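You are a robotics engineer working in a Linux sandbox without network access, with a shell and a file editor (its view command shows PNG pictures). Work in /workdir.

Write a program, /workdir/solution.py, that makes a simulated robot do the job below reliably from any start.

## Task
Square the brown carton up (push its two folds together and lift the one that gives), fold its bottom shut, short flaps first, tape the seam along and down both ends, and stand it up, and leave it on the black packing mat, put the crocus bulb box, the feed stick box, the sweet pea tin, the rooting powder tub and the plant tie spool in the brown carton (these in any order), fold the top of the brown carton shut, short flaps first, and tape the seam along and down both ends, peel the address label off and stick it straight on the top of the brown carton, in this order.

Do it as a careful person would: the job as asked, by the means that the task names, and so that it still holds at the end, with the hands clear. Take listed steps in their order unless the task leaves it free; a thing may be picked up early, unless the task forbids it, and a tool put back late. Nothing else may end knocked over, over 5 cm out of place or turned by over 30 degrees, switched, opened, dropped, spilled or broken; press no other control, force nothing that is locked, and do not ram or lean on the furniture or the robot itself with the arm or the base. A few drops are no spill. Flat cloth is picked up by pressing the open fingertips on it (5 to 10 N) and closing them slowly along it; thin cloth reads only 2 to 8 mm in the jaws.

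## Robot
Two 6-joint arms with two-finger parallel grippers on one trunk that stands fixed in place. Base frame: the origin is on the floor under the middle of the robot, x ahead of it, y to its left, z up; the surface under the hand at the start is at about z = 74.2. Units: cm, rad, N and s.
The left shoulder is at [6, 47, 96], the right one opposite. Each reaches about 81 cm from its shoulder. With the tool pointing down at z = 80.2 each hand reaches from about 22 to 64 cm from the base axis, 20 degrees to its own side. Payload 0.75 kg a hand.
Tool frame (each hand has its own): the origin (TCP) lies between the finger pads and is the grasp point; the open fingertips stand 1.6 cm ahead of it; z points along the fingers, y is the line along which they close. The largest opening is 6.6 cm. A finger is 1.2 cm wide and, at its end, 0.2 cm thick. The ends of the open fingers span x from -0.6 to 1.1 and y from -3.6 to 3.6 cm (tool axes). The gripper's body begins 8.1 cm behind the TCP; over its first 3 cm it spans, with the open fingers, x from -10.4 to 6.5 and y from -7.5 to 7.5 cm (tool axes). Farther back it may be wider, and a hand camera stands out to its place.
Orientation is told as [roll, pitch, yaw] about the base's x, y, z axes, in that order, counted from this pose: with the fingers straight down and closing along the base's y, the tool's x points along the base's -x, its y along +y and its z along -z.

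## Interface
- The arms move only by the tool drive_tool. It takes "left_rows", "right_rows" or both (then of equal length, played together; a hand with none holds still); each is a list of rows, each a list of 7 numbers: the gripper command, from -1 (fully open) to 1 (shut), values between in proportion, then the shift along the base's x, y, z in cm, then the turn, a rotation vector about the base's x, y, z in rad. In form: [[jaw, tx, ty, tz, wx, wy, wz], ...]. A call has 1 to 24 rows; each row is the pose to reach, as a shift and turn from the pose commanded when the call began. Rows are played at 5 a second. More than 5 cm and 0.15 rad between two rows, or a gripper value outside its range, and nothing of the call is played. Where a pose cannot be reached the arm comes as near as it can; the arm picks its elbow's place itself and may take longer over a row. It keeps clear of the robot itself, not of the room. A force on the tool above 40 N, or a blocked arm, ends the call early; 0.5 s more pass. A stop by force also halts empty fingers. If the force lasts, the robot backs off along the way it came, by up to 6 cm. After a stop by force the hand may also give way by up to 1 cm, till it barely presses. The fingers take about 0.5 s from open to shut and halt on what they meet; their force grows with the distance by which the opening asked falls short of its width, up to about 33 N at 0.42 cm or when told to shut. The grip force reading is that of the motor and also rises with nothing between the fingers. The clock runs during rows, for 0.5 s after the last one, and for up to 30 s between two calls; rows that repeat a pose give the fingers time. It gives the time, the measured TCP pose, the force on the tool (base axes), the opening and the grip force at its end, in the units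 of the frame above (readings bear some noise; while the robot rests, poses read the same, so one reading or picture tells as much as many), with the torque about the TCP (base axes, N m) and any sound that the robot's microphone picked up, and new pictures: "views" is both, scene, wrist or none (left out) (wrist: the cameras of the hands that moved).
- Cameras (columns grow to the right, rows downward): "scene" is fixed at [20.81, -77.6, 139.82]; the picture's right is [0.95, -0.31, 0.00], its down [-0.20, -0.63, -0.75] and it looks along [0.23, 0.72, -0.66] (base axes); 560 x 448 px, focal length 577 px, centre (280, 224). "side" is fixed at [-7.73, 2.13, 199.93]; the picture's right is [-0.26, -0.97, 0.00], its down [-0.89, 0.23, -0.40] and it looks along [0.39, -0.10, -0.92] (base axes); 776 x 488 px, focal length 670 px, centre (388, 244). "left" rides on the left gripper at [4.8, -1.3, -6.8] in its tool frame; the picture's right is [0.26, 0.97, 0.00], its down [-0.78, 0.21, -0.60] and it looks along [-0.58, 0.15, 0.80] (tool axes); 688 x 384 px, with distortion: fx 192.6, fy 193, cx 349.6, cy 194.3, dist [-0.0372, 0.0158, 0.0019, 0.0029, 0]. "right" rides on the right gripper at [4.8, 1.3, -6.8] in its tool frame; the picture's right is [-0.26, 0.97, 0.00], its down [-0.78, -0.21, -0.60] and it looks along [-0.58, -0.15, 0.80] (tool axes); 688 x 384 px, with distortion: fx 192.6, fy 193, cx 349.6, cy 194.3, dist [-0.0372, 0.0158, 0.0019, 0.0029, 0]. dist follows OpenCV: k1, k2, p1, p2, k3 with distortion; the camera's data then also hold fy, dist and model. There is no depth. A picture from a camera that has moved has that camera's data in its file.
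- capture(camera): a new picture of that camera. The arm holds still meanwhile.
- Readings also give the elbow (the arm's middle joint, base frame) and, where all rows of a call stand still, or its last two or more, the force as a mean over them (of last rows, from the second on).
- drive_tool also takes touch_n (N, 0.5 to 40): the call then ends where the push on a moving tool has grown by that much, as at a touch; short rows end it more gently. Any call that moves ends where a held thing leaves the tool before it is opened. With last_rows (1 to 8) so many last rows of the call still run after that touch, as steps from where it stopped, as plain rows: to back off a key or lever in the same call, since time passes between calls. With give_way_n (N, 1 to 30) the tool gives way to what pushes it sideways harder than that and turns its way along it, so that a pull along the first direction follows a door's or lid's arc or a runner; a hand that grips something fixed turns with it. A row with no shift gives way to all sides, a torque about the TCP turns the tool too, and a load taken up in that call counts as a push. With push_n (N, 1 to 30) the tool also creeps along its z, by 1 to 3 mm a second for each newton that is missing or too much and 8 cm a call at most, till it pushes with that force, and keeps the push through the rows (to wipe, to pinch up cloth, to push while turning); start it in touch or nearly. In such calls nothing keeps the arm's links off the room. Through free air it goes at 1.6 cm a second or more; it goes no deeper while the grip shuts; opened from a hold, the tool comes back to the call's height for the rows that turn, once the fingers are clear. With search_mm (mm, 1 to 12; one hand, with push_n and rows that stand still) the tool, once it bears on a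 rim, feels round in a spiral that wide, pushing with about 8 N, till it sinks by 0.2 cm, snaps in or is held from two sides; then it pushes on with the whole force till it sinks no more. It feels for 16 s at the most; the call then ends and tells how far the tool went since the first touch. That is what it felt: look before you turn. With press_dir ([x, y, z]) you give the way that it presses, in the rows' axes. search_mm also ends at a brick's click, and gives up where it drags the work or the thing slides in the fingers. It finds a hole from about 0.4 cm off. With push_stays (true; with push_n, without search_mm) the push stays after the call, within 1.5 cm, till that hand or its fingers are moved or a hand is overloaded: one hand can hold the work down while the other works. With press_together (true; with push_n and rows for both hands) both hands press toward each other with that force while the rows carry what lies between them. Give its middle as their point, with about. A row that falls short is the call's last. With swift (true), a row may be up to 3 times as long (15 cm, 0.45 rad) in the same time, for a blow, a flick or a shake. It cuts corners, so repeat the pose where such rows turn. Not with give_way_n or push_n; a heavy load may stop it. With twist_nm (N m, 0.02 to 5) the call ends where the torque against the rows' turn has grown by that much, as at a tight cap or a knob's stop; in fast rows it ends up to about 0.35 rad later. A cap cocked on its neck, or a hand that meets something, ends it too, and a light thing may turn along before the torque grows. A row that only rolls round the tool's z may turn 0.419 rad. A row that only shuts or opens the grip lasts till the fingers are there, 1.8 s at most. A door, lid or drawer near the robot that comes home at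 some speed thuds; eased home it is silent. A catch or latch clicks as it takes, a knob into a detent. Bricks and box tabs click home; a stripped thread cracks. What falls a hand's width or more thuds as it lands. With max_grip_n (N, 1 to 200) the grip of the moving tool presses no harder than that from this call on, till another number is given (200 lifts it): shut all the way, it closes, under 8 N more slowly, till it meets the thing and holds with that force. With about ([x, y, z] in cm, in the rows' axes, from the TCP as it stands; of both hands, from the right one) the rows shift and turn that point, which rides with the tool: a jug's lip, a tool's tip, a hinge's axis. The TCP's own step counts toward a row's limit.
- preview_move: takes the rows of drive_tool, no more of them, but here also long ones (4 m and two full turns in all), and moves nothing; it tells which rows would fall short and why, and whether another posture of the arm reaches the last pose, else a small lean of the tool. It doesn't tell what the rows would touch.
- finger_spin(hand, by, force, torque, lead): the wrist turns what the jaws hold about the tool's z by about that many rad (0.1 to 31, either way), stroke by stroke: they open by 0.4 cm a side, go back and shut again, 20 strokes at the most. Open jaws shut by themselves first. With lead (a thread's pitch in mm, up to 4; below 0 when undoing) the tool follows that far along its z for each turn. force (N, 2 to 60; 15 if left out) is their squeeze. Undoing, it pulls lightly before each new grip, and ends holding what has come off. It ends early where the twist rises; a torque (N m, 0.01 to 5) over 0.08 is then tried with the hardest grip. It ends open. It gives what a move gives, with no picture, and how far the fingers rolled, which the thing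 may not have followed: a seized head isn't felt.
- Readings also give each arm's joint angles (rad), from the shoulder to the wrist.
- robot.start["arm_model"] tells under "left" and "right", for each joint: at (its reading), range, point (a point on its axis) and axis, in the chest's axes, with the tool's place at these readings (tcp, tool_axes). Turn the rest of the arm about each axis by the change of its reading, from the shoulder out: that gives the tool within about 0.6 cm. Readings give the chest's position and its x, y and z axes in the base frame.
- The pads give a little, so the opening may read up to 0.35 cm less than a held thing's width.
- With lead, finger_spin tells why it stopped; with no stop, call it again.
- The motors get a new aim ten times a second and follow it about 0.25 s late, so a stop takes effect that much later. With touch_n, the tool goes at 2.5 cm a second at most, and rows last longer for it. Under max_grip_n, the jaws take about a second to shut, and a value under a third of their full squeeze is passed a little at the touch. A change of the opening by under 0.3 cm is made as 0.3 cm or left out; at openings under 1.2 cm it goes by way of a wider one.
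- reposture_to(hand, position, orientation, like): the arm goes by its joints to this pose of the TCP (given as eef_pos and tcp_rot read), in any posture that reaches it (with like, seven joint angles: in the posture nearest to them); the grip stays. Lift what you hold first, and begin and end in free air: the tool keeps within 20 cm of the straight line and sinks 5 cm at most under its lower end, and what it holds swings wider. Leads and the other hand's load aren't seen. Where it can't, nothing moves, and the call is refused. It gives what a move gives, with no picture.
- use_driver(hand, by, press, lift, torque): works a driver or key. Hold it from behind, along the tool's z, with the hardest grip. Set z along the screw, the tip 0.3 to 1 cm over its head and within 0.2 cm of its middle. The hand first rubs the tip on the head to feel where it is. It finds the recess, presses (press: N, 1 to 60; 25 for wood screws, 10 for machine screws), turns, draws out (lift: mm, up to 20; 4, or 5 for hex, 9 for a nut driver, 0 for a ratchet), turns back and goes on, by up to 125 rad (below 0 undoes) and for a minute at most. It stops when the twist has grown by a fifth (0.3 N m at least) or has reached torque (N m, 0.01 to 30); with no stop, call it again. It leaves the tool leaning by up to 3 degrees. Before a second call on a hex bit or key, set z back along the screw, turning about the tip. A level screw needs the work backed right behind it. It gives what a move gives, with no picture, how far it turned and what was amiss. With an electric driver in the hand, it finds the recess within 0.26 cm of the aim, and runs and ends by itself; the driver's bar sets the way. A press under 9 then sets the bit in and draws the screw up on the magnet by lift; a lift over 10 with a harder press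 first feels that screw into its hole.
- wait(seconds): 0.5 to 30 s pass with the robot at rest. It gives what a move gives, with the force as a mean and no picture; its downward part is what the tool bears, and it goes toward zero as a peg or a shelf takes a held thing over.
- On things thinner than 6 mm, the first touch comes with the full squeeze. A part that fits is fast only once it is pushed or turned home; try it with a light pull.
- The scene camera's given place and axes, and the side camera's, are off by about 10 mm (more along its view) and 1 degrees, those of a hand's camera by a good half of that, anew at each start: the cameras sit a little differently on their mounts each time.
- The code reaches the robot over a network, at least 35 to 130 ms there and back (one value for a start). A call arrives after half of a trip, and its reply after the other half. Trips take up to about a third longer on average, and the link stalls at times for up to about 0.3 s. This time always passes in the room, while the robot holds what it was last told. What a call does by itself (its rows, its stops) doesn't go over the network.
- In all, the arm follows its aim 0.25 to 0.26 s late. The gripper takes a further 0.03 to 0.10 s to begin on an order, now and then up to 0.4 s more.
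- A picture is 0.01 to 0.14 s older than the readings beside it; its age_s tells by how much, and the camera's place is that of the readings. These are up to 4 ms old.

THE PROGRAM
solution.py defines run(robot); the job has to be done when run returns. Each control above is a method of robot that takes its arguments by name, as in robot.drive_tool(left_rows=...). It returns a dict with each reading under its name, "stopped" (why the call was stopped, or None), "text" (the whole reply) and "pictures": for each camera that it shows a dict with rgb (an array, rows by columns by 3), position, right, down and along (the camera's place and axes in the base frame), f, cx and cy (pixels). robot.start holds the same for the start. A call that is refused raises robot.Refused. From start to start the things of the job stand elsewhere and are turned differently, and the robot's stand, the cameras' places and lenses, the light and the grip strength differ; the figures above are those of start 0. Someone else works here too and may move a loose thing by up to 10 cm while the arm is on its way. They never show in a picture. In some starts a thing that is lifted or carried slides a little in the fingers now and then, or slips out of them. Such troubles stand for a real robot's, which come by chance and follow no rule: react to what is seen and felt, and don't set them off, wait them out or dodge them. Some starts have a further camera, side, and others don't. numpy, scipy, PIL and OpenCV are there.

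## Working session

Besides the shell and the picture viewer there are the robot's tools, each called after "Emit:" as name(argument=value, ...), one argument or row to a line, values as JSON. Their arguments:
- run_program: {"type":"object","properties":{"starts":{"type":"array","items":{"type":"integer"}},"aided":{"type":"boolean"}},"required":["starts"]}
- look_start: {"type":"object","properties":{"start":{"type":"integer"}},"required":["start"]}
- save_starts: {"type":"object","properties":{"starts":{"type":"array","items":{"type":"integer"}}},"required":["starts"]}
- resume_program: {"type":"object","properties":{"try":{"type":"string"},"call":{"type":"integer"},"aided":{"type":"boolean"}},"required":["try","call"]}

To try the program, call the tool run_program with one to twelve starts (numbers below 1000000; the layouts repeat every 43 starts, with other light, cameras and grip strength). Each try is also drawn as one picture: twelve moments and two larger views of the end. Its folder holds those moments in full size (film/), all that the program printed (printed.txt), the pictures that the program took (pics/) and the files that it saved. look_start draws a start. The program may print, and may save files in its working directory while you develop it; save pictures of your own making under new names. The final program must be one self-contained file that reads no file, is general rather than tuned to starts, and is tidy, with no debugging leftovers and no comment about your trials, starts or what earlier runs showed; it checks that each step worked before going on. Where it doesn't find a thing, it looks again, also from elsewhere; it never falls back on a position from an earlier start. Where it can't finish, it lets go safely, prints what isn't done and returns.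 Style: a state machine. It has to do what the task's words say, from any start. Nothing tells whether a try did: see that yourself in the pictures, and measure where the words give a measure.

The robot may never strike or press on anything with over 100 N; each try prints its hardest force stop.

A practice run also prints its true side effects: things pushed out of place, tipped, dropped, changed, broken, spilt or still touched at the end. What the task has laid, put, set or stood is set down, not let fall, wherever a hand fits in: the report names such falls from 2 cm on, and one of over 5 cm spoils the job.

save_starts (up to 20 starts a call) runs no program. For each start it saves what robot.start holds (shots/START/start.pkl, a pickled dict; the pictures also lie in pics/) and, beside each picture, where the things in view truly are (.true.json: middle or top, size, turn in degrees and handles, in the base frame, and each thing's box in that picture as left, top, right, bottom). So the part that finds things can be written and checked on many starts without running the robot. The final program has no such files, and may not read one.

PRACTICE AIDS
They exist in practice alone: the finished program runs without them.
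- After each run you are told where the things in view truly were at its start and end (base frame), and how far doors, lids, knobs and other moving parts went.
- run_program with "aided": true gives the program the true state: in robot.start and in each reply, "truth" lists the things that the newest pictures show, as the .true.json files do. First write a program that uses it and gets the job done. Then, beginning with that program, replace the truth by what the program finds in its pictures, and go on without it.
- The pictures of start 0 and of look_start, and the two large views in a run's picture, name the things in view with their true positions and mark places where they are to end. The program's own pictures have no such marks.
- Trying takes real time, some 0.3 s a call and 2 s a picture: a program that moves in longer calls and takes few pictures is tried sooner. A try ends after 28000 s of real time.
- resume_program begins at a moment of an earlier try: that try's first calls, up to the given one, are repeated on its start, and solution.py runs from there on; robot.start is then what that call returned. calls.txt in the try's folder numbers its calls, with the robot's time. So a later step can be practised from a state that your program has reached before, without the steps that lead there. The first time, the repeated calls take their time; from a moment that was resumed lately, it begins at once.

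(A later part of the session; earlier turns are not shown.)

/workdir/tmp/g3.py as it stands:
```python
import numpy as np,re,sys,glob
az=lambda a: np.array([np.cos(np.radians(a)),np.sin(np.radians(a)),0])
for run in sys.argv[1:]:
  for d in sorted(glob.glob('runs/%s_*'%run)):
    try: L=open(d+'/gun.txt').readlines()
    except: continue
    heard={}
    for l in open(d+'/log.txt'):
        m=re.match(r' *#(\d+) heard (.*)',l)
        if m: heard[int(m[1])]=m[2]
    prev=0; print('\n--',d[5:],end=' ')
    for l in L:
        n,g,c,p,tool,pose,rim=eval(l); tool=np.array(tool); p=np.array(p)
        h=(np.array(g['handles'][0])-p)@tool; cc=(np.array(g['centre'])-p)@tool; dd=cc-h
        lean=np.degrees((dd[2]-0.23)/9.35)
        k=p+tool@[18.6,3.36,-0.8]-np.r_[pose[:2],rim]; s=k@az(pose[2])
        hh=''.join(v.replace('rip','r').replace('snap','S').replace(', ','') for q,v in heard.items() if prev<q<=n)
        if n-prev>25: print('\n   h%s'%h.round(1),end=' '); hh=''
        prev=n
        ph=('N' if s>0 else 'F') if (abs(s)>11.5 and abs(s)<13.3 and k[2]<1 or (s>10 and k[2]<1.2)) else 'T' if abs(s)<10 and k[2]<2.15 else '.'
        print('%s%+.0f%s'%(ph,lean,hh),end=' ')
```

```bash
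cd /workdir && python3 tmp/g3.py 195; echo; grep seat runs/195*/log.txt; ./mk NTRY=4 QUIET=1 SIDE=1 tmp/x11.py
```

```text
#188 seat 0.6 [-4.4  0.4 -0.6] w2.11
#206 seat 1.1 [-4.3  0.6 -0.8] w2.11
#217 seat 0.8 [-4.9  0.1 -1.4] w2.11
```

Emit:
run_program(
  starts=[57,66,67,69,70,71,72,73,74,75,77,78],
  aided=true,
)

```text
start 57: the program ran to its end; ended at 844 s after 484 calls; force stops 0; side effects: none; picture: runs/196_start57/film.png
truly, at the start (base frame, cm): brown carton middle [43.5, -9.5, 74.4], turned -90.0 degrees; black packing mat top [43.5, -17.0, 74.2], turned 90.0 degrees; crocus bulb box middle [32.5, 18.8, 76.0], turned -115.0 degrees; brown carton inside top [39.0, -9.5, 82.0], turned -90.0 degrees; feed stick box middle [45.0, 12.5, 75.2], turned -87.0 degrees; sweet pea tin middle [53.0, 8.1, 75.2], turned -117.0 degrees; rooting powder tub middle [64.0, -10.7, 76.0], turned -69.0 degrees; plant tie spool middle [61.9, 14.8, 76.0], turned -19.0 degrees; address label middle [66.5, -27.0, 81.5], turned -90.0 degrees; brown carton left bottom flap middle [35.0, -6.0, 75.0], turned to 0.0 degrees (shut 90.0, open 0.0); brown carton left wall middle [43.5, -6.0, 75.0], turned to 2.0 degrees (shut 90.0, open 0.0); brown carton front bottom flap middle [34.6, -9.5, 74.4], turned to 0.0 degrees (shut 90.0, open 0.0); brown carton back bottom flap middle [34.6, -24.5, 75.3], turned to 0.0 degrees (shut 90.0, open 0.0); brown carton back wall middle [43.5, -24.5, 75.3], turned to 178.0 degrees (shut 90.0, open 0.0); brown carton right bottom flap middle [35.0, -28.0, 74.6], turned to -0.0 degrees (shut 90.0, open 0.0); brown carton left top flap middle [52.0, -6.0, 75.0], turned to 0.0 degrees (shut 90.0, open 0.0)
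truly, at the end (base frame, cm): brown carton middle [44.4, -3.0, 86.8], turned 142.0 degrees; crocus bulb box middle [39.6, 26.4, 76.0], turned -31.0 degrees; brown carton inside top [39.7, -9.1, 91.3], turned 142.0 degrees; feed stick box middle [45.0, 12.5, 75.2], turned -87.0 degrees; sweet pea tin middle [53.0, 8.1, 75.2], turned -117.0 degrees; rooting powder tub middle [55.1, 19.9, 76.0], turned -7.0 degrees; plant tie spool middle [61.9, 14.8, 76.0], turned -19.0 degrees; address label middle [66.5, -27.0, 81.5], turned -90.0 degrees; red tape gun middle [47.7, -46.2, 76.9], turned 6.0 degrees; hanging planter middle [62.0, 31.0, 121.1], turned 90.0 degrees; brown carton back wall middle [34.5, -14.8, 86.8], turned to 92.5 degrees (shut 90.0, open 0.0); brown carton back bottom flap middle [36.9, -11.8, 91.9], turned to 90.3 degrees (shut 90.0, open 0.0); brown carton left bottom flap middle [45.4, -13.3, 91.3], turned to 93.5 degrees (shut 90.0, open 0.0); tube plug middle [54.6, 54.4, 74.7], turned -90.0 degrees; brown carton left wall middle [48.3, -15.7, 86.8], turned to 87.5 degrees (shut 90.0, open 0.0); brown carton back top flap middle [34.6, -14.8, 78.0], turned to 1.1 degrees (shut 90.0, open 0.0)
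truly, parts that move: brown carton left bottom flap turns from 90 (shut) to 0 (open) degrees: 0 at the start, 0 to 157.4 on the way, 93.5 at the end; brown carton left wall turns from 90 (shut) to 0 (open) degrees: 2 at the start, 2 to 135 on the way, 87.5 at the end; brown carton front bottom flap turns from 90 (shut) to 0 (open) degrees: 0 at the start, 0 to 90.4 on the way, 90.4 at the end; brown carton back bottom flap turns from 90 (shut) to 0 (open) degrees: 0 at the start, -2.8 to 90.4 on the way, 90.3 at the end; brown carton back wall turns from 90 (shut) to 0 (open) degrees: 178 at the start, 45 to 178 on the way, 92.5 at the end; brown carton right bottom flap turns from 90 (shut) to 0 (open) degrees: -0 at the start, -0 to 156.3 on the way, 90.7 at the end; brown carton left top flap turns from 90 (shut) to 0 (open) degrees: 0 at the start, 0 to 0 on the way, 0 at the end; brown carton right wall turns from 90 (shut) to 0 (open) degrees: 2 at the start, 2 to 135 on the way, 87.5 at the end
15:34:06 B ok
 C not stick to an end wall
 A not stick to an end wall
 B not stick along the seam
 end #484 t844 real 814

start 66: the program ran to its end; ended at 886 s after 513 calls; force stops 0; side effects: none; picture: runs/196_start66/film.png
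truly, at the start (base frame, cm): brown carton middle [34.7, -6.2, 74.4], turned -78.0 degrees; black packing mat top [38.5, -12.0, 74.2], turned 90.0 degrees; crocus bulb box middle [30.6, 19.0, 76.0], turned -150.0 degrees; brown carton inside top [30.4, -7.1, 82.0], turned -78.0 degrees; feed stick box middle [45.1, 19.2, 75.2], turned -166.0 degrees; sweet pea tin middle [56.6, 16.6, 75.1], turned -12.0 degrees; rooting powder tub middle [57.7, -2.6, 76.0], turned 9.0 degrees; plant tie spool middle [57.1, 5.5, 76.0], turned -124.0 degrees; address label middle [65.5, -24.3, 81.5], turned -94.0 degrees; brown carton left wall middle [34.0, -2.7, 75.0], turned to 2.0 degrees (shut 90.0, open 0.0); brown carton back bottom flap middle [29.2, -22.7, 75.3], turned to 0.0 degrees (shut 90.0, open 0.0); brown carton back wall middle [37.9, -20.8, 75.3], turned to 178.0 degrees (shut 90.0, open 0.0); brown carton left top flap middle [42.3, -0.9, 75.0], turned to 0.0 degrees (shut 90.0, open 0.0); brown carton front bottom flap middle [26.0, -8.0, 74.4], turned to 0.0 degrees (shut 90.0, open 0.0); brown carton left bottom flap middle [25.7, -4.5, 75.0], turned to 0.0 degrees (shut 90.0, open 0.0); brown carton right bottom flap middle [30.3, -26.0, 74.6], turned to -0.0 degrees (shut 90.0, open 0.0)
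truly, at the end (base frame, cm): brown carton middle [42.3, -5.5, 86.8], turned 137.0 degrees; crocus bulb box middle [29.7, 28.6, 76.0], turned 141.0 degrees; brown carton inside top [37.0, -11.1, 91.3], turned 137.0 degrees; feed stick box middle [45.1, 19.2, 75.2], turned -166.0 degrees; sweet pea tin middle [56.6, 16.6, 75.1], turned -12.0 degrees; rooting powder tub middle [57.7, -2.6, 76.0], turned 9.0 degrees; plant tie spool middle [57.1, 5.5, 76.0], turned -124.0 degrees; address label middle [65.5, -24.3, 81.5], turned -94.0 degrees; hanging planter middle [57.0, 36.0, 121.1], turned 90.0 degrees; red tape gun middle [44.0, -40.0, 76.9], turned 21.0 degrees; brown carton back wall middle [31.3, -16.3, 86.8], turned to 92.5 degrees (shut 90.0, open 0.0); brown carton back bottom flap middle [33.9, -13.5, 91.9], turned to 90.2 degrees (shut 90.0, open 0.0); brown carton left bottom flap middle [42.3, -15.8, 91.2], turned to 94.9 degrees (shut 90.0, open 0.0); brown carton left wall middle [44.9, -18.6, 86.8], turned to 87.5 degrees (shut 90.0, open 0.0); tube plug middle [49.6, 59.4, 74.7], turned -90.0 degrees; brown carton back top flap middle [31.3, -16.3, 78.0], turned to 0.6 degrees (shut 90.0, open 0.0)
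truly, parts that move: brown carton left wall turns from 90 (shut) to 0 (open) degrees: 2 at the start, 2 to 135 on the way, 87.5 at the end; brown carton back bottom flap turns from 90 (shut) to 0 (open) degrees: 0 at the start, -1.8 to 90.5 on the way, 90.2 at the end; brown carton back wall turns from 90 (shut) to 0 (open) degrees: 178 at the start, 45 to 178 on the way, 92.5 at the end; brown carton left top flap turns from 90 (shut) to 0 (open) degrees: 0 at the start, 0 to 0 on the way, 0 at the end; brown carton front bottom flap turns from 90 (shut) to 0 (open) degrees: 0 at the start, 0 to 90.5 on the way, 90.4 at the end; brown carton left bottom flap turns from 90 (shut) to 0 (open) degrees: 0 at the start, 0 to 160.2 on the way, 94.9 at the end; brown carton right bottom flap turns from 90 (shut) to 0 (open) degrees: -0 at the start, -0 to 158.2 on the way, 94.4 at the end; brown carton back top flap turns from 90 (shut) to 0 (open) degrees: 0 at the start, -2.9 to 2 on the way, 0.6 at the end
15:34:11 square_up: a finger slipped over a fold
 B ok
 C ok
 A ok
 B ok
 end #513 t886 real 860

start 67: the program ran to its end; ended at 847 s after 447 calls; force stops 0; side effects: none; picture: runs/196_start67/film.png
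truly, at the start (base frame, cm): brown carton middle [37.5, -7.2, 74.4], turned -110.0 degrees; black packing mat top [38.5, -12.0, 74.2], turned 90.0 degrees; crocus bulb box middle [37.9, 27.1, 76.0], turned 179.0 degrees; brown carton inside top [33.3, -5.7, 82.0], turned -110.0 degrees; feed stick box middle [30.1, 16.7, 75.2], turned -48.0 degrees; sweet pea tin middle [42.8, 12.7, 75.2], turned 11.0 degrees; rooting powder tub middle [54.6, 14.7, 76.0], turned -57.0 degrees; plant tie spool middle [57.0, 7.0, 76.0], turned -80.0 degrees; address label middle [61.6, -22.2, 81.5], turned -86.0 degrees; hanging planter middle [57.0, 36.0, 121.1], turned 90.0 degrees; brown carton left bottom flap middle [30.7, -1.1, 75.0], turned to 0.0 degrees (shut 90.0, open 0.0); brown carton left wall middle [38.7, -3.9, 75.0], turned to 2.0 degrees (shut 90.0, open 0.0); brown carton front bottom flap middle [29.2, -4.2, 74.4], turned to 0.0 degrees (shut 90.0, open 0.0); brown carton back bottom flap middle [24.2, -18.4, 75.3], turned to 0.0 degrees (shut 90.0, open 0.0); brown carton back wall middle [32.5, -21.3, 75.3], turned to 178.0 degrees (shut 90.0, open 0.0); brown carton left top flap middle [46.7, -6.7, 75.0], turned to 0.0 degrees (shut 90.0, open 0.0)
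truly, at the end (base frame, cm): brown carton middle [41.7, -5.0, 86.8], turned 139.0 degrees; crocus bulb box middle [37.9, 27.1, 76.0], turned 179.0 degrees; brown carton inside top [36.7, -10.9, 91.3], turned 139.0 degrees; feed stick box middle [30.1, 16.7, 75.2], turned -48.0 degrees; sweet pea tin middle [42.8, 12.7, 75.2], turned 11.0 degrees; rooting powder tub middle [54.6, 14.7, 76.0], turned -57.0 degrees; plant tie spool middle [57.0, 7.0, 76.0], turned -80.0 degrees; address label middle [61.6, -22.2, 81.5], turned -86.0 degrees; hanging planter middle [57.0, 36.0, 121.1], turned 90.0 degrees; brown carton back wall middle [31.2, -16.3, 86.8], turned to 92.5 degrees (shut 90.0, open 0.0); brown carton back bottom flap middle [33.7, -13.4, 91.9], turned to 90.2 degrees (shut 90.0, open 0.0); brown carton left bottom flap middle [42.2, -15.4, 91.2], turned to 94.4 degrees (shut 90.0, open 0.0); brown carton left wall middle [44.9, -18.0, 86.8], turned to 87.5 degrees (shut 90.0, open 0.0); red tape gun middle [53.3, -40.0, 76.9], turned 10.0 degrees; tube plug middle [49.6, 59.4, 74.7], turned -90.0 degrees; brown carton back top flap middle [31.3, -16.2, 78.0], turned to 1.5 degrees (shut 90.0, open 0.0)
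truly, parts that move: brown carton left bottom flap turns from 90 (shut) to 0 (open) degrees: 0 at the start, 0 to 158.1 on the way, 94.4 at the end; brown carton left wall turns from 90 (shut) to 0 (open) degrees: 2 at the start, 2 to 134.6 on the way, 87.5 at the end; brown carton front bottom flap turns from 90 (shut) to 0 (open) degrees: 0 at the start, 0 to 90.5 on the way, 90.4 at the end; brown carton back bottom flap turns from 90 (shut) to 0 (open) degrees: 0 at the start, -1.2 to 90.5 on the way, 90.2 at the end; brown carton back wall turns from 90 (shut) to 0 (open) degrees: 178 at the start, 45.4 to 178 on the way, 92.5 at the end; brown carton left top flap turns from 90 (shut) to 0 (open) degrees: 0 at the start, 0 to 0 on the way, 0 at the end; brown carton back top flap turns from 90 (shut) to 0 (open) degrees: 0 at the start, -2.5 to 2.7 on the way, 1.5 at the end; brown carton front top flap turns from 90 (shut) to 0 (open) degrees: 0 at the start, -0.8 to 2.9 on the way, 0.3 at the end
15:33:43 B ok
 C ok
 A ok
 B ok
 end #447 t847 real 843

start 69: the program ran to its end; ended at 865 s after 472 calls; force stops 0; side effects: none; picture: runs/196_start69/film.png
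truly, at the start (base frame, cm): brown carton middle [31.7, -5.8, 74.4], turned -89.0 degrees; black packing mat top [38.5, -7.0, 74.2], turned 90.0 degrees; crocus bulb box middle [32.5, 24.6, 76.0], turned -93.0 degrees; brown carton inside top [27.2, -5.8, 82.0], turned -89.0 degrees; feed stick box middle [40.8, 20.7, 75.2], turned -88.0 degrees; sweet pea tin middle [48.6, 19.0, 75.2], turned 94.0 degrees; rooting powder tub middle [42.3, 29.8, 76.0], turned -82.0 degrees; plant tie spool middle [57.8, 14.2, 76.0], turned 76.0 degrees; address label middle [61.5, -18.8, 81.5], turned -90.0 degrees; brown carton left wall middle [31.6, -2.3, 75.0], turned to 2.0 degrees (shut 90.0, open 0.0); brown carton left top flap middle [40.1, -2.1, 75.0], turned to 0.0 degrees (shut 90.0, open 0.0); brown carton front top flap middle [40.6, -5.6, 74.4], turned to 0.0 degrees (shut 90.0, open 0.0); brown carton left bottom flap middle [23.1, -2.4, 75.0], turned to 0.0 degrees (shut 90.0, open 0.0); brown carton front bottom flap middle [22.8, -5.9, 74.4], turned to 0.0 degrees (shut 90.0, open 0.0); brown carton back wall middle [31.9, -20.8, 75.3], turned to 178.0 degrees (shut 90.0, open 0.0); brown carton back top flap middle [40.8, -20.6, 75.3], turned to 0.0 degrees (shut 90.0, open 0.0)
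truly, at the end (base frame, cm): brown carton middle [42.7, -6.4, 86.8], turned 137.0 degrees; crocus bulb box middle [32.5, 24.6, 76.0], turned -93.0 degrees; brown carton inside top [37.5, -12.0, 91.3], turned 137.0 degrees; feed stick box middle [40.8, 20.7, 75.2], turned -88.0 degrees; sweet pea tin middle [48.6, 19.0, 75.2], turned 94.0 degrees; rooting powder tub middle [42.3, 29.8, 76.0], turned -82.0 degrees; plant tie spool middle [57.8, 14.2, 76.0], turned 76.0 degrees; address label middle [61.5, -18.8, 81.5], turned -90.0 degrees; hanging planter middle [57.0, 41.0, 121.1], turned 90.0 degrees; brown carton back wall middle [31.7, -17.2, 86.8], turned to 92.6 degrees (shut 90.0, open 0.0); brown carton back bottom flap middle [34.3, -14.4, 91.9], turned to 90.3 degrees (shut 90.0, open 0.0); brown carton left bottom flap middle [42.7, -16.8, 91.3], turned to 93.8 degrees (shut 90.0, open 0.0); cream windowsill pot middle [41.0, -74.0, 79.0], turned -75.0 degrees; brown carton left wall middle [45.3, -19.5, 86.8], turned to 87.4 degrees (shut 90.0, open 0.0); brown carton back top flap middle [31.7, -17.1, 78.0], turned to 0.7 degrees (shut 90.0, open 0.0); red tape gun middle [53.7, -35.3, 76.9], turned 11.0 degrees
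truly, parts that move: brown carton left wall turns from 90 (shut) to 0 (open) degrees: 2 at the start, 2 to 134.6 on the way, 87.4 at the end; brown carton left top flap turns from 90 (shut) to 0 (open) degrees: 0 at the start, 0 to 0 on the way, 0 at the end; brown carton front top flap turns from 90 (shut) to 0 (open) degrees: 0 at the start, -0.7 to 2.1 on the way, 1.4 at the end; brown carton left bottom flap turns from 90 (shut) to 0 (open) degrees: 0 at the start, 0 to 157.9 on the way, 93.8 at the end; brown carton front bottom flap turns from 90 (shut) to 0 (open) degrees: 0 at the start, 0 to 90.4 on the way, 90.4 at the end; brown carton back wall turns from 90 (shut) to 0 (open) degrees: 178 at the start, 45.4 to 178 on the way, 92.6 at the end; brown carton back top flap turns from 90 (shut) to 0 (open) degrees: 0 at the start, -2.7 to 8 on the way, 0.7 at the end; brown carton right wall turns from 90 (shut) to 0 (open) degrees: 2 at the start, 2 to 134.6 on the way, 87.4 at the end
15:34:10 C ok
 A ok
 B ok
 C ok
 end #472 t865 real 843

start 70: the program ran to its end; ended at 963 s after 536 calls; force stops 0; side effects: none; picture: runs/196_start70/film.png
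truly, at the start (base frame, cm): brown carton middle [38.2, -14.9, 74.4], turned -71.0 degrees; black packing mat top [43.5, -17.0, 74.2], turned 90.0 degrees; crocus bulb box middle [35.9, 15.7, 76.0], turned -67.0 degrees; brown carton inside top [34.0, -16.4, 82.0], turned -71.0 degrees; feed stick box middle [50.1, 13.0, 75.2], turned -98.0 degrees; sweet pea tin middle [51.0, 26.1, 75.1], turned -5.0 degrees; rooting powder tub middle [61.8, -13.3, 76.0], turned 176.0 degrees; plant tie spool middle [62.1, -4.2, 76.0], turned 126.0 degrees; address label middle [64.9, -27.9, 81.5], turned -102.0 degrees; brown carton front bottom flap middle [29.8, -17.8, 74.4], turned to 0.0 degrees (shut 90.0, open 0.0); brown carton back wall middle [43.1, -29.0, 75.3], turned to 178.0 degrees (shut 90.0, open 0.0); brown carton left bottom flap middle [29.0, -14.4, 75.0], turned to 0.0 degrees (shut 90.0, open 0.0); brown carton back bottom flap middle [34.7, -32.0, 75.3], turned to 0.0 degrees (shut 90.0, open 0.0); brown carton left wall middle [37.0, -11.6, 75.0], turned to 2.0 degrees (shut 90.0, open 0.0); brown carton left top flap middle [45.0, -8.8, 75.0], turned to 0.0 degrees (shut 90.0, open 0.0); brown carton front top flap middle [46.6, -12.0, 74.4], turned to 0.0 degrees (shut 90.0, open 0.0)
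truly, at the end (base frame, cm): brown carton middle [44.2, -5.2, 86.8], turned 136.0 degrees; crocus bulb box middle [37.5, 29.4, 76.0], turned -28.0 degrees; brown carton inside top [38.9, -10.8, 91.3], turned 136.0 degrees; feed stick box middle [50.1, 13.0, 75.2], turned -98.0 degrees; sweet pea tin middle [51.0, 26.1, 75.1], turned -5.0 degrees; rooting powder tub middle [46.2, 35.4, 76.0], turned -110.0 degrees; plant tie spool middle [58.4, 14.5, 76.0], turned 155.0 degrees; address label middle [64.9, -27.9, 81.5], turned -102.0 degrees; brown carton back wall middle [33.4, -16.2, 86.8], turned to 90.7 degrees (shut 90.0, open 0.0); hanging planter middle [62.0, 31.0, 121.1], turned 90.0 degrees; brown carton back bottom flap middle [36.1, -13.4, 91.9], turned to 90.5 degrees (shut 90.0, open 0.0); brown carton left bottom flap middle [44.1, -15.8, 91.2], turned to 94.3 degrees (shut 90.0, open 0.0); brown carton left wall middle [46.8, -18.5, 86.8], turned to 89.3 degrees (shut 90.0, open 0.0); red tape gun middle [54.9, -45.9, 76.9], turned -4.0 degrees; tube plug middle [54.6, 54.4, 74.7], turned -90.0 degrees; brown carton back top flap middle [33.4, -16.2, 78.0], turned to 0.8 degrees (shut 90.0, open 0.0)
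truly, parts that move: brown carton front bottom flap turns from 90 (shut) to 0 (open) degrees: 0 at the start, 0 to 90.6 on the way, 90.6 at the end; brown carton back wall turns from 90 (shut) to 0 (open) degrees: 178 at the start, 45.7 to 178 on the way, 90.7 at the end; brown carton left bottom flap turns from 90 (shut) to 0 (open) degrees: 0 at the start, 0 to 155.7 on the way, 94.3 at the end; brown carton back bottom flap turns from 90 (shut) to 0 (open) degrees: 0 at the start, -3.4 to 90.7 on the way, 90.5 at the end; brown carton left wall turns from 90 (shut) to 0 (open) degrees: 2 at the start, 2 to 134.3 on the way, 89.3 at the end; brown carton left top flap turns from 90 (shut) to 0 (open) degrees: 0 at the start, 0 to 0 on the way, 0 at the end; brown carton front top flap turns from 90 (shut) to 0 (open) degrees: 0 at the start, 0 to 4.5 on the way, 1.9 at the end; brown carton back top flap turns from 90 (shut) to 0 (open) degrees: 0 at the start, -2.9 to 9.6 on the way, 0.8 at the end
15:33:23 B ok
 C ok
 A ok
 B ok
 end #536 t962 real 881

start 71: the program ran to its end; ended at 969 s after 535 calls; force stops 0; side effects: none; picture: runs/196_start71/film.png
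truly, at the start (base frame, cm): brown carton middle [43.5, -9.5, 74.4], turned -90.0 degrees; black packing mat top [43.5, -17.0, 74.2], turned 90.0 degrees; crocus bulb box middle [31.9, 20.3, 76.0], turned -69.0 degrees; brown carton inside top [39.0, -9.5, 82.0], turned -90.0 degrees; feed stick box middle [44.4, 9.1, 75.3], turned 116.0 degrees; sweet pea tin middle [57.1, 16.1, 75.1], turned 92.0 degrees; rooting powder tub middle [59.9, 3.7, 76.1], turned -169.0 degrees; plant tie spool middle [61.6, -13.2, 76.0], turned 28.0 degrees; address label middle [66.5, -27.0, 81.5], turned -90.0 degrees; cream windowsill pot middle [46.0, -84.0, 79.0], turned -75.0 degrees; brown carton left bottom flap middle [35.0, -6.0, 75.0], turned to 0.0 degrees (shut 90.0, open 0.0); slate windowsill pot middle [45.5, -98.0, 79.0], turned -75.0 degrees; brown carton front bottom flap middle [34.6, -9.5, 74.4], turned to 0.0 degrees (shut 90.0, open 0.0); brown carton left wall middle [43.5, -6.0, 75.0], turned to 2.0 degrees (shut 90.0, open 0.0); terracotta windowsill pot middle [60.0, -84.0, 79.0], turned -75.0 degrees; brown carton left top flap middle [52.0, -6.0, 75.0], turned to 0.0 degrees (shut 90.0, open 0.0)
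truly, at the end (base frame, cm): brown carton middle [44.5, -5.0, 86.8], turned 138.0 degrees; crocus bulb box middle [34.0, 29.0, 76.0], turned -32.0 degrees; brown carton inside top [39.4, -10.7, 91.3], turned 138.0 degrees; feed stick box middle [46.2, 22.8, 75.2], turned 149.0 degrees; sweet pea tin middle [57.1, 16.1, 75.1], turned 92.0 degrees; rooting powder tub middle [59.9, 3.7, 76.1], turned -169.0 degrees; plant tie spool middle [49.7, 31.9, 76.0], turned 98.0 degrees; address label middle [66.5, -27.0, 81.5], turned -90.0 degrees; red tape gun middle [48.3, -45.9, 76.9], turned 3.0 degrees; brown carton back wall middle [34.2, -16.4, 86.8], turned to 90.4 degrees (shut 90.0, open 0.0); hanging planter middle [62.0, 31.0, 121.1], turned 90.0 degrees; brown carton back bottom flap middle [36.8, -13.5, 91.9], turned to 90.3 degrees (shut 90.0, open 0.0); brown carton left bottom flap middle [44.9, -15.6, 91.2], turned to 95.2 degrees (shut 90.0, open 0.0); brown carton left wall middle [47.7, -18.1, 86.8], turned to 89.6 degrees (shut 90.0, open 0.0); tube plug middle [54.6, 54.4, 74.7], turned -90.0 degrees; brown carton back top flap middle [34.3, -16.3, 78.0], turned to 1.1 degrees (shut 90.0, open 0.0)
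truly, parts that move: brown carton left bottom flap turns from 90 (shut) to 0 (open) degrees: 0 at the start, 0 to 159.3 on the way, 95.2 at the end; brown carton front bottom flap turns from 90 (shut) to 0 (open) degrees: 0 at the start, 0 to 90.7 on the way, 90.6 at the end; brown carton left wall turns from 90 (shut) to 0 (open) degrees: 2 at the start, 2 to 135 on the way, 89.6 at the end; brown carton left top flap turns from 90 (shut) to 0 (open) degrees: 0 at the start, 0 to 0 on the way, -0 at the end; brown carton back bottom flap turns from 90 (shut) to 0 (open) degrees: 0 at the start, -2.8 to 90.7 on the way, 90.3 at the end; brown carton right bottom flap turns from 90 (shut) to 0 (open) degrees: -0 at the start, -0 to 157.7 on the way, 94.2 at the end; brown carton back wall turns from 90 (shut) to 0 (open) degrees: 178 at the start, 45 to 178 on the way, 90.4 at the end; brown carton right wall turns from 90 (shut) to 0 (open) degrees: 2 at the start, 2 to 135 on the way, 89.6 at the end
15:33:39 C ok
 A ok
 B ok
 C ok
 end #535 t969 real 910

start 72: the program ran to its end; ended at 846 s after 476 calls; force stops 0; side effects: none; picture: runs/196_start72/film.png
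truly, at the start (base frame, cm): brown carton middle [38.5, -4.5, 74.4], turned -90.0 degrees; black packing mat top [38.5, -12.0, 74.2], turned 90.0 degrees; crocus bulb box middle [30.5, 13.2, 76.1], turned -5.0 degrees; brown carton inside top [34.0, -4.5, 82.0], turned -90.0 degrees; feed stick box middle [45.8, 27.0, 75.2], turned -102.0 degrees; sweet pea tin middle [32.6, 25.3, 75.1], turned -45.0 degrees; rooting powder tub middle [57.2, 12.5, 76.0], turned 71.0 degrees; plant tie spool middle [56.3, -8.6, 76.0], turned -112.0 degrees; address label middle [61.5, -22.0, 81.5], turned -90.0 degrees; brown carton left wall middle [38.5, -1.0, 75.0], turned to 2.0 degrees (shut 90.0, open 0.0); brown carton back bottom flap middle [29.6, -19.5, 75.3], turned to 0.0 degrees (shut 90.0, open 0.0); brown carton back wall middle [38.5, -19.5, 75.3], turned to 178.0 degrees (shut 90.0, open 0.0); brown carton left top flap middle [47.0, -1.0, 75.0], turned to 0.0 degrees (shut 90.0, open 0.0); brown carton left bottom flap middle [30.0, -1.0, 75.0], turned to 0.0 degrees (shut 90.0, open 0.0); brown carton right bottom flap middle [30.0, -23.0, 74.6], turned to -0.0 degrees (shut 90.0, open 0.0); hanging planter middle [57.0, 36.0, 121.1], turned 90.0 degrees
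truly, at the end (base frame, cm): brown carton middle [42.2, -6.1, 86.8], turned 139.0 degrees; crocus bulb box middle [35.8, 37.2, 76.0], turned -18.0 degrees; brown carton inside top [37.1, -11.8, 91.3], turned 139.0 degrees; feed stick box middle [45.8, 27.0, 75.2], turned -102.0 degrees; sweet pea tin middle [32.6, 25.3, 75.1], turned -45.0 degrees; rooting powder tub middle [57.2, 12.5, 76.0], turned 71.0 degrees; plant tie spool middle [36.0, 46.1, 76.0], turned -23.0 degrees; address label middle [61.5, -22.0, 81.5], turned -90.0 degrees; hanging planter middle [57.0, 36.0, 121.1], turned 90.0 degrees; red tape gun middle [43.1, -41.2, 76.9], turned 4.0 degrees; brown carton back wall middle [31.6, -17.2, 86.8], turned to 92.6 degrees (shut 90.0, open 0.0); brown carton back bottom flap middle [34.1, -14.3, 91.9], turned to 90.2 degrees (shut 90.0, open 0.0); brown carton left bottom flap middle [42.5, -16.4, 91.3], turned to 94.1 degrees (shut 90.0, open 0.0); brown carton left wall middle [45.3, -19.0, 86.8], turned to 87.4 degrees (shut 90.0, open 0.0); brown carton back top flap middle [31.6, -17.1, 78.0], turned to 1.1 degrees (shut 90.0, open 0.0); tube plug middle [49.6, 59.4, 74.7], turned -90.0 degrees
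truly, parts that move: brown carton left wall turns from 90 (shut) to 0 (open) degrees: 2 at the start, 2 to 135 on the way, 87.4 at the end; brown carton back bottom flap turns from 90 (shut) to 0 (open) degrees: 0 at the start, -1.5 to 90.5 on the way, 90.2 at the end; brown carton back wall turns from 90 (shut) to 0 (open) degrees: 178 at the start, 45 to 178 on the way, 92.6 at the end; brown carton left top flap turns from 90 (shut) to 0 (open) degrees: 0 at the start, 0 to 0 on the way, 0 at the end; brown carton left bottom flap turns from 90 (shut) to 0 (open) degrees: 0 at the start, 0 to 158.5 on the way, 94.1 at the end; brown carton right bottom flap turns from 90 (shut) to 0 (open) degrees: -0 at the start, -0 to 160.5 on the way, 95.8 at the end; brown carton right wall turns from 90 (shut) to 0 (open) degrees: 2 at the start, 2 to 135 on the way, 87.4 at the end; brown carton back top flap turns from 90 (shut) to 0 (open) degrees: 0 at the start, -3.7 to 4.9 on the way, 1.1 at the end
15:33:23 A ok
 B the tape does not catch
 C ok
 A ok
 end #476 t846 real 807

start 73: the program ran to its end; ended at 899 s after 496 calls; force stops 0; side effects: none; picture: runs/196_start73/film.png
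truly, at the start (base frame, cm): brown carton middle [36.6, 0.6, 74.4], turned -88.0 degrees; black packing mat top [43.5, -7.0, 74.2], turned 90.0 degrees; crocus bulb box middle [33.6, 22.5, 76.0], turned 69.0 degrees; brown carton inside top [32.1, 0.5, 82.0], turned -88.0 degrees; feed stick box middle [43.9, 35.5, 75.2], turned -156.0 degrees; sweet pea tin middle [59.5, 16.6, 75.2], turned -67.0 degrees; rooting powder tub middle [48.0, 18.3, 76.0], turned -33.0 degrees; plant tie spool middle [60.7, -6.9, 76.1], turned 139.0 degrees; address label middle [69.5, -22.5, 81.5], turned -81.0 degrees; brown carton back bottom flap middle [28.3, -14.7, 75.3], turned to 0.0 degrees (shut 90.0, open 0.0); brown carton front bottom flap middle [27.7, 0.3, 74.4], turned to 0.0 degrees (shut 90.0, open 0.0); brown carton left bottom flap middle [28.0, 3.8, 75.0], turned to 0.0 degrees (shut 90.0, open 0.0); brown carton back wall middle [37.2, -14.3, 75.3], turned to 178.0 degrees (shut 90.0, open 0.0); brown carton left wall middle [36.4, 4.2, 75.0], turned to 2.0 degrees (shut 90.0, open 0.0); brown carton back top flap middle [46.1, -14.0, 75.3], turned to 0.0 degrees (shut 90.0, open 0.0); brown carton front top flap middle [45.5, 1.0, 74.4], turned to 0.0 degrees (shut 90.0, open 0.0)
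truly, at the end (base frame, cm): brown carton middle [44.4, -5.2, 86.8], turned 139.0 degrees; crocus bulb box middle [52.6, 27.2, 76.0], turned 157.0 degrees; brown carton inside top [39.3, -11.0, 91.3], turned 139.0 degrees; feed stick box middle [43.9, 35.5, 75.2], turned -156.0 degrees; sweet pea tin middle [59.5, 16.6, 75.2], turned -67.0 degrees; rooting powder tub middle [48.0, 18.3, 76.0], turned -33.0 degrees; plant tie spool middle [37.7, 24.3, 76.0], turned -167.0 degrees; address label middle [69.5, -22.5, 81.5], turned -81.0 degrees; hanging planter middle [62.0, 41.0, 121.1], turned 90.0 degrees; red tape gun middle [45.8, -35.5, 76.9], turned 19.0 degrees; brown carton back wall middle [33.8, -16.4, 86.8], turned to 92.2 degrees (shut 90.0, open 0.0); brown carton back bottom flap middle [36.3, -13.5, 91.9], turned to 90.1 degrees (shut 90.0, open 0.0); brown carton left bottom flap middle [44.7, -15.6, 91.2], turned to 95.3 degrees (shut 90.0, open 0.0); cream windowsill pot middle [46.0, -74.0, 79.0], turned -75.0 degrees; brown carton left wall middle [47.5, -18.2, 86.8], turned to 87.8 degrees (shut 90.0, open 0.0); brown carton back top flap middle [33.8, -16.4, 78.0], turned to 0.6 degrees (shut 90.0, open 0.0)
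truly, parts that move: brown carton back bottom flap turns from 90 (shut) to 0 (open) degrees: 0 at the start, -2.5 to 90.5 on the way, 90.1 at the end; brown carton front bottom flap turns from 90 (shut) to 0 (open) degrees: 0 at the start, 0 to 90.5 on the way, 90.5 at the end; brown carton left bottom flap turns from 90 (shut) to 0 (open) degrees: 0 at the start, 0 to 160.1 on the way, 95.3 at the end; brown carton back wall turns from 90 (shut) to 0 (open) degrees: 178 at the start, 45 to 178 on the way, 92.2 at the end; brown carton left wall turns from 90 (shut) to 0 (open) degrees: 2 at the start, 2 to 135 on the way, 87.8 at the end; brown carton back top flap turns from 90 (shut) to 0 (open) degrees: 0 at the start, -0.9 to 2.2 on the way, 0.6 at the end; brown carton front top flap turns from 90 (shut) to 0 (open) degrees: 0 at the start, 0 to 2.7 on the way, 0.7 at the end; brown carton left top flap turns from 90 (shut) to 0 (open) degrees: 0 at the start, 0 to 0 on the way, 0 at the end
15:33:43 C ok
 A ok
 B ok
 C ok
 end #496 t899 real 869

start 74: the program ran to its end; ended at 918 s after 529 calls; force stops 0; side effects: none; picture: runs/196_start74/film.png
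truly, at the start (base frame, cm): brown carton middle [43.5, 0.5, 74.4], turned -90.0 degrees; black packing mat top [43.5, -7.0, 74.2], turned 90.0 degrees; crocus bulb box middle [33.9, 31.4, 76.0], turned 103.0 degrees; brown carton inside top [39.0, 0.5, 82.0], turned -90.0 degrees; feed stick box middle [61.5, 7.4, 75.3], turned 82.0 degrees; sweet pea tin middle [53.8, 21.5, 75.1], turned -87.0 degrees; rooting powder tub middle [60.6, -4.6, 76.1], turned -166.0 degrees; plant tie spool middle [62.4, 21.8, 76.0], turned -41.0 degrees; address label middle [66.5, -17.0, 81.5], turned -90.0 degrees; hanging planter middle [62.0, 41.0, 121.1], turned 90.0 degrees; brown carton back bottom flap middle [34.6, -14.5, 75.3], turned to 0.0 degrees (shut 90.0, open 0.0); brown carton back wall middle [43.5, -14.5, 75.3], turned to 178.0 degrees (shut 90.0, open 0.0); brown carton front bottom flap middle [34.6, 0.5, 74.4], turned to 0.0 degrees (shut 90.0, open 0.0); brown carton left bottom flap middle [35.0, 4.0, 75.0], turned to 0.0 degrees (shut 90.0, open 0.0); brown carton back top flap middle [52.4, -14.5, 75.3], turned to 0.0 degrees (shut 90.0, open 0.0); brown carton left wall middle [43.5, 4.0, 75.0], turned to 2.0 degrees (shut 90.0, open 0.0)
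truly, at the end (base frame, cm): brown carton middle [44.8, -5.5, 86.8], turned 135.0 degrees; crocus bulb box middle [33.9, 31.4, 76.0], turned 103.0 degrees; brown carton inside top [39.4, -11.0, 91.3], turned 135.0 degrees; feed stick box middle [55.2, 35.9, 75.2], turned 167.0 degrees; sweet pea tin middle [53.8, 21.5, 75.1], turned -87.0 degrees; rooting powder tub middle [43.5, 24.0, 76.0], turned -108.0 degrees; plant tie spool middle [62.4, 21.8, 76.0], turned -41.0 degrees; address label middle [66.5, -17.0, 81.5], turned -90.0 degrees; hanging planter middle [62.0, 41.0, 121.1], turned 90.0 degrees; brown carton back wall middle [33.6, -16.1, 86.8], turned to 92.2 degrees (shut 90.0, open 0.0); red tape gun middle [48.1, -35.5, 76.9], turned 5.0 degrees; brown carton back bottom flap middle [36.3, -13.3, 91.9], turned to 90.3 degrees (shut 90.0, open 0.0); brown carton left bottom flap middle [44.5, -15.9, 91.3], turned to 93.4 degrees (shut 90.0, open 0.0); brown carton left wall middle [47.2, -18.7, 86.8], turned to 87.8 degrees (shut 90.0, open 0.0); cream windowsill pot middle [46.0, -74.0, 79.0], turned -75.0 degrees; brown carton back top flap middle [33.6, -16.0, 78.0], turned to 0.9 degrees (shut 90.0, open 0.0)
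truly, parts that move: brown carton back bottom flap turns from 90 (shut) to 0 (open) degrees: 0 at the start, -1.5 to 90.5 on the way, 90.3 at the end; brown carton back wall turns from 90 (shut) to 0 (open) degrees: 178 at the start, 45.8 to 178 on the way, 92.2 at the end; brown carton front bottom flap turns from 90 (shut) to 0 (open) degrees: 0 at the start, -0.4 to 90.4 on the way, 90.4 at the end; brown carton left bottom flap turns from 90 (shut) to 0 (open) degrees: 0 at the start, 0 to 157.4 on the way, 93.4 at the end; brown carton back top flap turns from 90 (shut) to 0 (open) degrees: 0 at the start, -2.8 to 5 on the way, 0.9 at the end; brown carton left wall turns from 90 (shut) to 0 (open) degrees: 2 at the start, 2 to 134.2 on the way, 87.8 at the end; brown carton left top flap turns from 90 (shut) to 0 (open) degrees: 0 at the start, 0 to 0 on the way, 0 at the end; brown carton right bottom flap turns from 90 (shut) to 0 (open) degrees: -0 at the start, -0 to 160.5 on the way, 95.7 at the end
15:33:23 A not stick to an end wall
 B ok
 C ok
 A  is not cut in one piece
 end #529 t918 real 857

start 75: the program ran to its end; ended at 793 s after 463 calls; force stops 0; side effects: none; picture: runs/196_start75/film.png
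truly, at the start (base frame, cm): brown carton middle [43.5, -4.5, 74.4], turned -90.0 degrees; black packing mat top [43.5, -12.0, 74.2], turned 90.0 degrees; crocus bulb box middle [35.4, 14.1, 76.1], turned 130.0 degrees; brown carton inside top [39.0, -4.5, 82.0], turned -90.0 degrees; feed stick box middle [34.5, 26.4, 75.2], turned 5.0 degrees; sweet pea tin middle [58.1, 20.1, 75.1], turned -106.0 degrees; rooting powder tub middle [45.3, 23.4, 76.0], turned -166.0 degrees; plant tie spool middle [52.3, 12.2, 76.1], turned 2.0 degrees; address label middle [66.5, -22.0, 81.5], turned -90.0 degrees; brown carton left bottom flap middle [35.0, -1.0, 75.0], turned to 0.0 degrees (shut 90.0, open 0.0); hanging planter middle [62.0, 36.0, 121.1], turned 90.0 degrees; brown carton left wall middle [43.5, -1.0, 75.0], turned to 2.0 degrees (shut 90.0, open 0.0); brown carton front bottom flap middle [34.6, -4.5, 74.4], turned to 0.0 degrees (shut 90.0, open 0.0); brown carton back bottom flap middle [34.6, -19.5, 75.3], turned to 0.0 degrees (shut 90.0, open 0.0); brown carton right bottom flap middle [35.0, -23.0, 74.6], turned to -0.0 degrees (shut 90.0, open 0.0); brown carton left top flap middle [52.0, -1.0, 75.0], turned to 0.0 degrees (shut 90.0, open 0.0)
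truly, at the end (base frame, cm): brown carton middle [44.5, -4.7, 86.8], turned 138.0 degrees; crocus bulb box middle [46.4, 33.6, 76.0], turned 162.0 degrees; brown carton inside top [39.4, -10.5, 91.3], turned 138.0 degrees; feed stick box middle [34.5, 26.4, 75.2], turned 5.0 degrees; sweet pea tin middle [58.1, 20.1, 75.1], turned -106.0 degrees; rooting powder tub middle [45.3, 23.4, 76.0], turned -166.0 degrees; plant tie spool middle [52.3, 12.2, 76.1], turned 2.0 degrees; address label middle [66.5, -22.0, 81.5], turned -90.0 degrees; red tape gun middle [48.0, -41.1, 76.9], turned 4.0 degrees; hanging planter middle [62.0, 36.0, 121.1], turned 90.0 degrees; brown carton back wall middle [33.9, -15.8, 86.8], turned to 92.4 degrees (shut 90.0, open 0.0); brown carton back bottom flap middle [36.4, -13.0, 91.9], turned to 90.4 degrees (shut 90.0, open 0.0); brown carton left bottom flap middle [44.8, -15.1, 91.2], turned to 95.0 degrees (shut 90.0, open 0.0); brown carton left wall middle [47.5, -17.7, 86.8], turned to 87.6 degrees (shut 90.0, open 0.0); brown carton back top flap middle [33.9, -15.8, 78.0], turned to -0.1 degrees (shut 90.0, open 0.0); tube plug middle [54.6, 59.4, 74.7], turned -90.0 degrees
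truly, parts that move: brown carton left bottom flap turns from 90 (shut) to 0 (open) degrees: 0 at the start, 0 to 159.6 on the way, 95 at the end; brown carton left wall turns from 90 (shut) to 0 (open) degrees: 2 at the start, 2 to 135 on the way, 87.6 at the end; brown carton front bottom flap turns from 90 (shut) to 0 (open) degrees: 0 at the start, 0 to 90.5 on the way, 90.4 at the end; brown carton back bottom flap turns from 90 (shut) to 0 (open) degrees: 0 at the start, -2.2 to 90.5 on the way, 90.4 at the end; brown carton right bottom flap turns from 90 (shut) to 0 (open) degrees: -0 at the start, -0 to 158.6 on the way, 94.3 at the end; brown carton left top flap turns from 90 (shut) to 0 (open) degrees: 0 at the start, 0 to 0 on the way, 0 at the end; brown carton back wall turns from 90 (shut) to 0 (open) degrees: 178 at the start, 45 to 178 on the way, 92.4 at the end; brown carton right wall turns from 90 (shut) to 0 (open) degrees: 2 at the start, 2 to 135 on the way, 87.6 at the end
15:33:23 B ok
 C ok
 A ok
 B the tape does not catch
 end #462 t793 real 800

start 77: the program ran to its end; ended at 881 s after 503 calls; force stops 0; side effects: none; picture: runs/196_start77/film.png
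truly, at the start (base frame, cm): brown carton middle [38.5, -4.5, 74.4], turned -90.0 degrees; black packing mat top [38.5, -12.0, 74.2], turned 90.0 degrees; crocus bulb box middle [47.8, 15.9, 76.0], turned -87.0 degrees; brown carton inside top [34.0, -4.5, 82.0], turned -90.0 degrees; feed stick box middle [40.0, 17.5, 75.2], turned -87.0 degrees; sweet pea tin middle [57.5, 18.7, 75.1], turned -173.0 degrees; rooting powder tub middle [58.9, -5.6, 76.0], turned -40.0 degrees; plant tie spool middle [57.2, 5.2, 76.0], turned 129.0 degrees; address label middle [61.5, -22.0, 81.5], turned -90.0 degrees; brown carton back wall middle [38.5, -19.5, 75.3], turned to 178.0 degrees (shut 90.0, open 0.0); brown carton back bottom flap middle [29.6, -19.5, 75.3], turned to 0.0 degrees (shut 90.0, open 0.0); brown carton back top flap middle [47.4, -19.5, 75.3], turned to 0.0 degrees (shut 90.0, open 0.0); hanging planter middle [57.0, 36.0, 121.1], turned 90.0 degrees; brown carton front bottom flap middle [29.6, -4.5, 74.4], turned to 0.0 degrees (shut 90.0, open 0.0); brown carton left wall middle [38.5, -1.0, 75.0], turned to 2.0 degrees (shut 90.0, open 0.0); brown carton front top flap middle [47.4, -4.5, 74.4], turned to 0.0 degrees (shut 90.0, open 0.0)
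truly, at the end (base frame, cm): brown carton middle [42.3, -5.7, 86.8], turned 134.0 degrees; crocus bulb box middle [47.8, 15.9, 76.0], turned -87.0 degrees; brown carton inside top [36.8, -11.0, 91.3], turned 134.0 degrees; feed stick box middle [40.0, 17.5, 75.2], turned -87.0 degrees; sweet pea tin middle [57.5, 18.7, 75.1], turned -173.0 degrees; rooting powder tub middle [30.1, 25.1, 76.0], turned 8.0 degrees; plant tie spool middle [57.2, 5.2, 76.0], turned 129.0 degrees; address label middle [61.5, -22.0, 81.5], turned -90.0 degrees; hanging planter middle [57.0, 36.0, 121.1], turned 90.0 degrees; red tape gun middle [43.0, -40.9, 76.9], turned 4.0 degrees; brown carton back wall middle [30.9, -16.0, 86.8], turned to 92.3 degrees (shut 90.0, open 0.0); brown carton back bottom flap middle [33.7, -13.3, 91.9], turned to 90.2 degrees (shut 90.0, open 0.0); brown carton left bottom flap middle [41.9, -16.0, 91.1], turned to 96.0 degrees (shut 90.0, open 0.0); brown carton left wall middle [44.4, -18.9, 86.8], turned to 87.7 degrees (shut 90.0, open 0.0); tube plug middle [49.6, 59.4, 74.7], turned -90.0 degrees; brown carton back top flap middle [30.9, -16.0, 78.0], turned to 0.3 degrees (shut 90.0, open 0.0)
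truly, parts that move: brown carton back wall turns from 90 (shut) to 0 (open) degrees: 178 at the start, 45 to 178 on the way, 92.3 at the end; brown carton back bottom flap turns from 90 (shut) to 0 (open) degrees: 0 at the start, -2.2 to 90.5 on the way, 90.2 at the end; brown carton back top flap turns from 90 (shut) to 0 (open) degrees: 0 at the start, -3.2 to 2.6 on the way, 0.3 at the end; brown carton front bottom flap turns from 90 (shut) to 0 (open) degrees: 0 at the start, 0 to 90.5 on the way, 90.5 at the end; brown carton left wall turns from 90 (shut) to 0 (open) degrees: 2 at the start, 2 to 135 on the way, 87.7 at the end; brown carton front top flap turns from 90 (shut) to 0 (open) degrees: 0 at the start, 0 to 5.1 on the way, 1.7 at the end; brown carton left bottom flap turns from 90 (shut) to 0 (open) degrees: 0 at the start, 0 to 160.9 on the way, 96 at the end; brown carton left top flap turns from 90 (shut) to 0 (open) degrees: 0 at the start, 0 to 0 on the way, 0 at the end
15:34:07 B ok
 C ok
 A ok
 B ok
 end #503 t881 real 851

start 78: the program ran to its end; ended at 827 s after 479 calls; force stops 0; side effects: none; picture: runs/196_start78/film.png
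truly, at the start (base frame, cm): brown carton middle [38.5, -9.5, 74.4], turned -90.0 degrees; black packing mat top [38.5, -17.0, 74.2], turned 90.0 degrees; crocus bulb box middle [28.7, 16.4, 76.0], turned 95.0 degrees; brown carton inside top [34.0, -9.5, 82.0], turned -90.0 degrees; feed stick box middle [40.2, 19.4, 75.2], turned 121.0 degrees; sweet pea tin middle [56.1, 15.5, 75.1], turned 17.0 degrees; rooting powder tub middle [38.5, 8.1, 76.0], turned 107.0 degrees; plant tie spool middle [52.1, 7.9, 76.0], turned 3.0 degrees; address label middle [61.5, -27.0, 81.5], turned -90.0 degrees; brown carton back wall middle [38.5, -24.5, 75.3], turned to 178.0 degrees (shut 90.0, open 0.0); brown carton back bottom flap middle [29.6, -24.5, 75.3], turned to 0.0 degrees (shut 90.0, open 0.0); brown carton back top flap middle [47.4, -24.5, 75.3], turned to 0.0 degrees (shut 90.0, open 0.0); brown carton front bottom flap middle [29.6, -9.5, 74.4], turned to 0.0 degrees (shut 90.0, open 0.0); brown carton left wall middle [38.5, -6.0, 75.0], turned to 2.0 degrees (shut 90.0, open 0.0); brown carton left bottom flap middle [30.0, -6.0, 75.0], turned to 0.0 degrees (shut 90.0, open 0.0); brown carton front top flap middle [47.4, -9.5, 74.4], turned to 0.0 degrees (shut 90.0, open 0.0)
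truly, at the end (base frame, cm): brown carton middle [42.4, -6.0, 86.8], turned 137.0 degrees; crocus bulb box middle [31.5, 25.3, 76.0], turned 96.0 degrees; brown carton inside top [37.2, -11.6, 91.3], turned 137.0 degrees; feed stick box middle [40.2, 19.4, 75.2], turned 121.0 degrees; sweet pea tin middle [56.1, 15.5, 75.1], turned 17.0 degrees; rooting powder tub middle [39.7, 32.4, 76.0], turned 144.0 degrees; plant tie spool middle [52.1, 7.9, 76.0], turned 3.0 degrees; address label middle [61.5, -27.0, 81.5], turned -90.0 degrees; hanging planter middle [57.0, 31.0, 121.1], turned 90.0 degrees; red tape gun middle [43.0, -46.1, 76.9], turned 4.0 degrees; brown carton back wall middle [31.4, -16.7, 86.8], turned to 92.6 degrees (shut 90.0, open 0.0); brown carton back bottom flap middle [34.0, -13.9, 91.9], turned to 90.4 degrees (shut 90.0, open 0.0); brown carton left bottom flap middle [42.4, -16.3, 91.2], turned to 95.2 degrees (shut 90.0, open 0.0); brown carton left wall middle [45.0, -19.0, 86.8], turned to 87.4 degrees (shut 90.0, open 0.0); tube plug middle [49.6, 54.4, 74.7], turned -90.0 degrees; brown carton back top flap middle [31.4, -16.7, 78.0], turned to 0.0 degrees (shut 90.0, open 0.0)
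truly, parts that move: brown carton back wall turns from 90 (shut) to 0 (open) degrees: 178 at the start, 45 to 178 on the way, 92.6 at the end; brown carton back bottom flap turns from 90 (shut) to 0 (open) degrees: 0 at the start, -2.1 to 90.5 on the way, 90.4 at the end; brown carton back top flap turns from 90 (shut) to 0 (open) degrees: 0 at the start, -2.7 to 5.4 on the way, 0 at the end; brown carton front bottom flap turns from 90 (shut) to 0 (open) degrees: 0 at the start, 0 to 90.5 on the way, 90.4 at the end; brown carton left wall turns from 90 (shut) to 0 (open) degrees: 2 at the start, 2 to 135 on the way, 87.4 at the end; brown carton left bottom flap turns from 90 (shut) to 0 (open) degrees: 0 at the start, 0 to 160 on the way, 95.2 at the end; brown carton front top flap turns from 90 (shut) to 0 (open) degrees: 0 at the start, 0 to 4.9 on the way, 1.9 at the end; brown carton right bottom flap turns from 90 (shut) to 0 (open) degrees: -0 at the start, -0 to 160.5 on the way, 95 at the end
15:33:38 make_room: the crocus bulb box has moved
 make_room: the crocus bulb box has moved
 C ok
 A ok
 B ok
 C the tape does not catch
 end #479 t827 real 816
```

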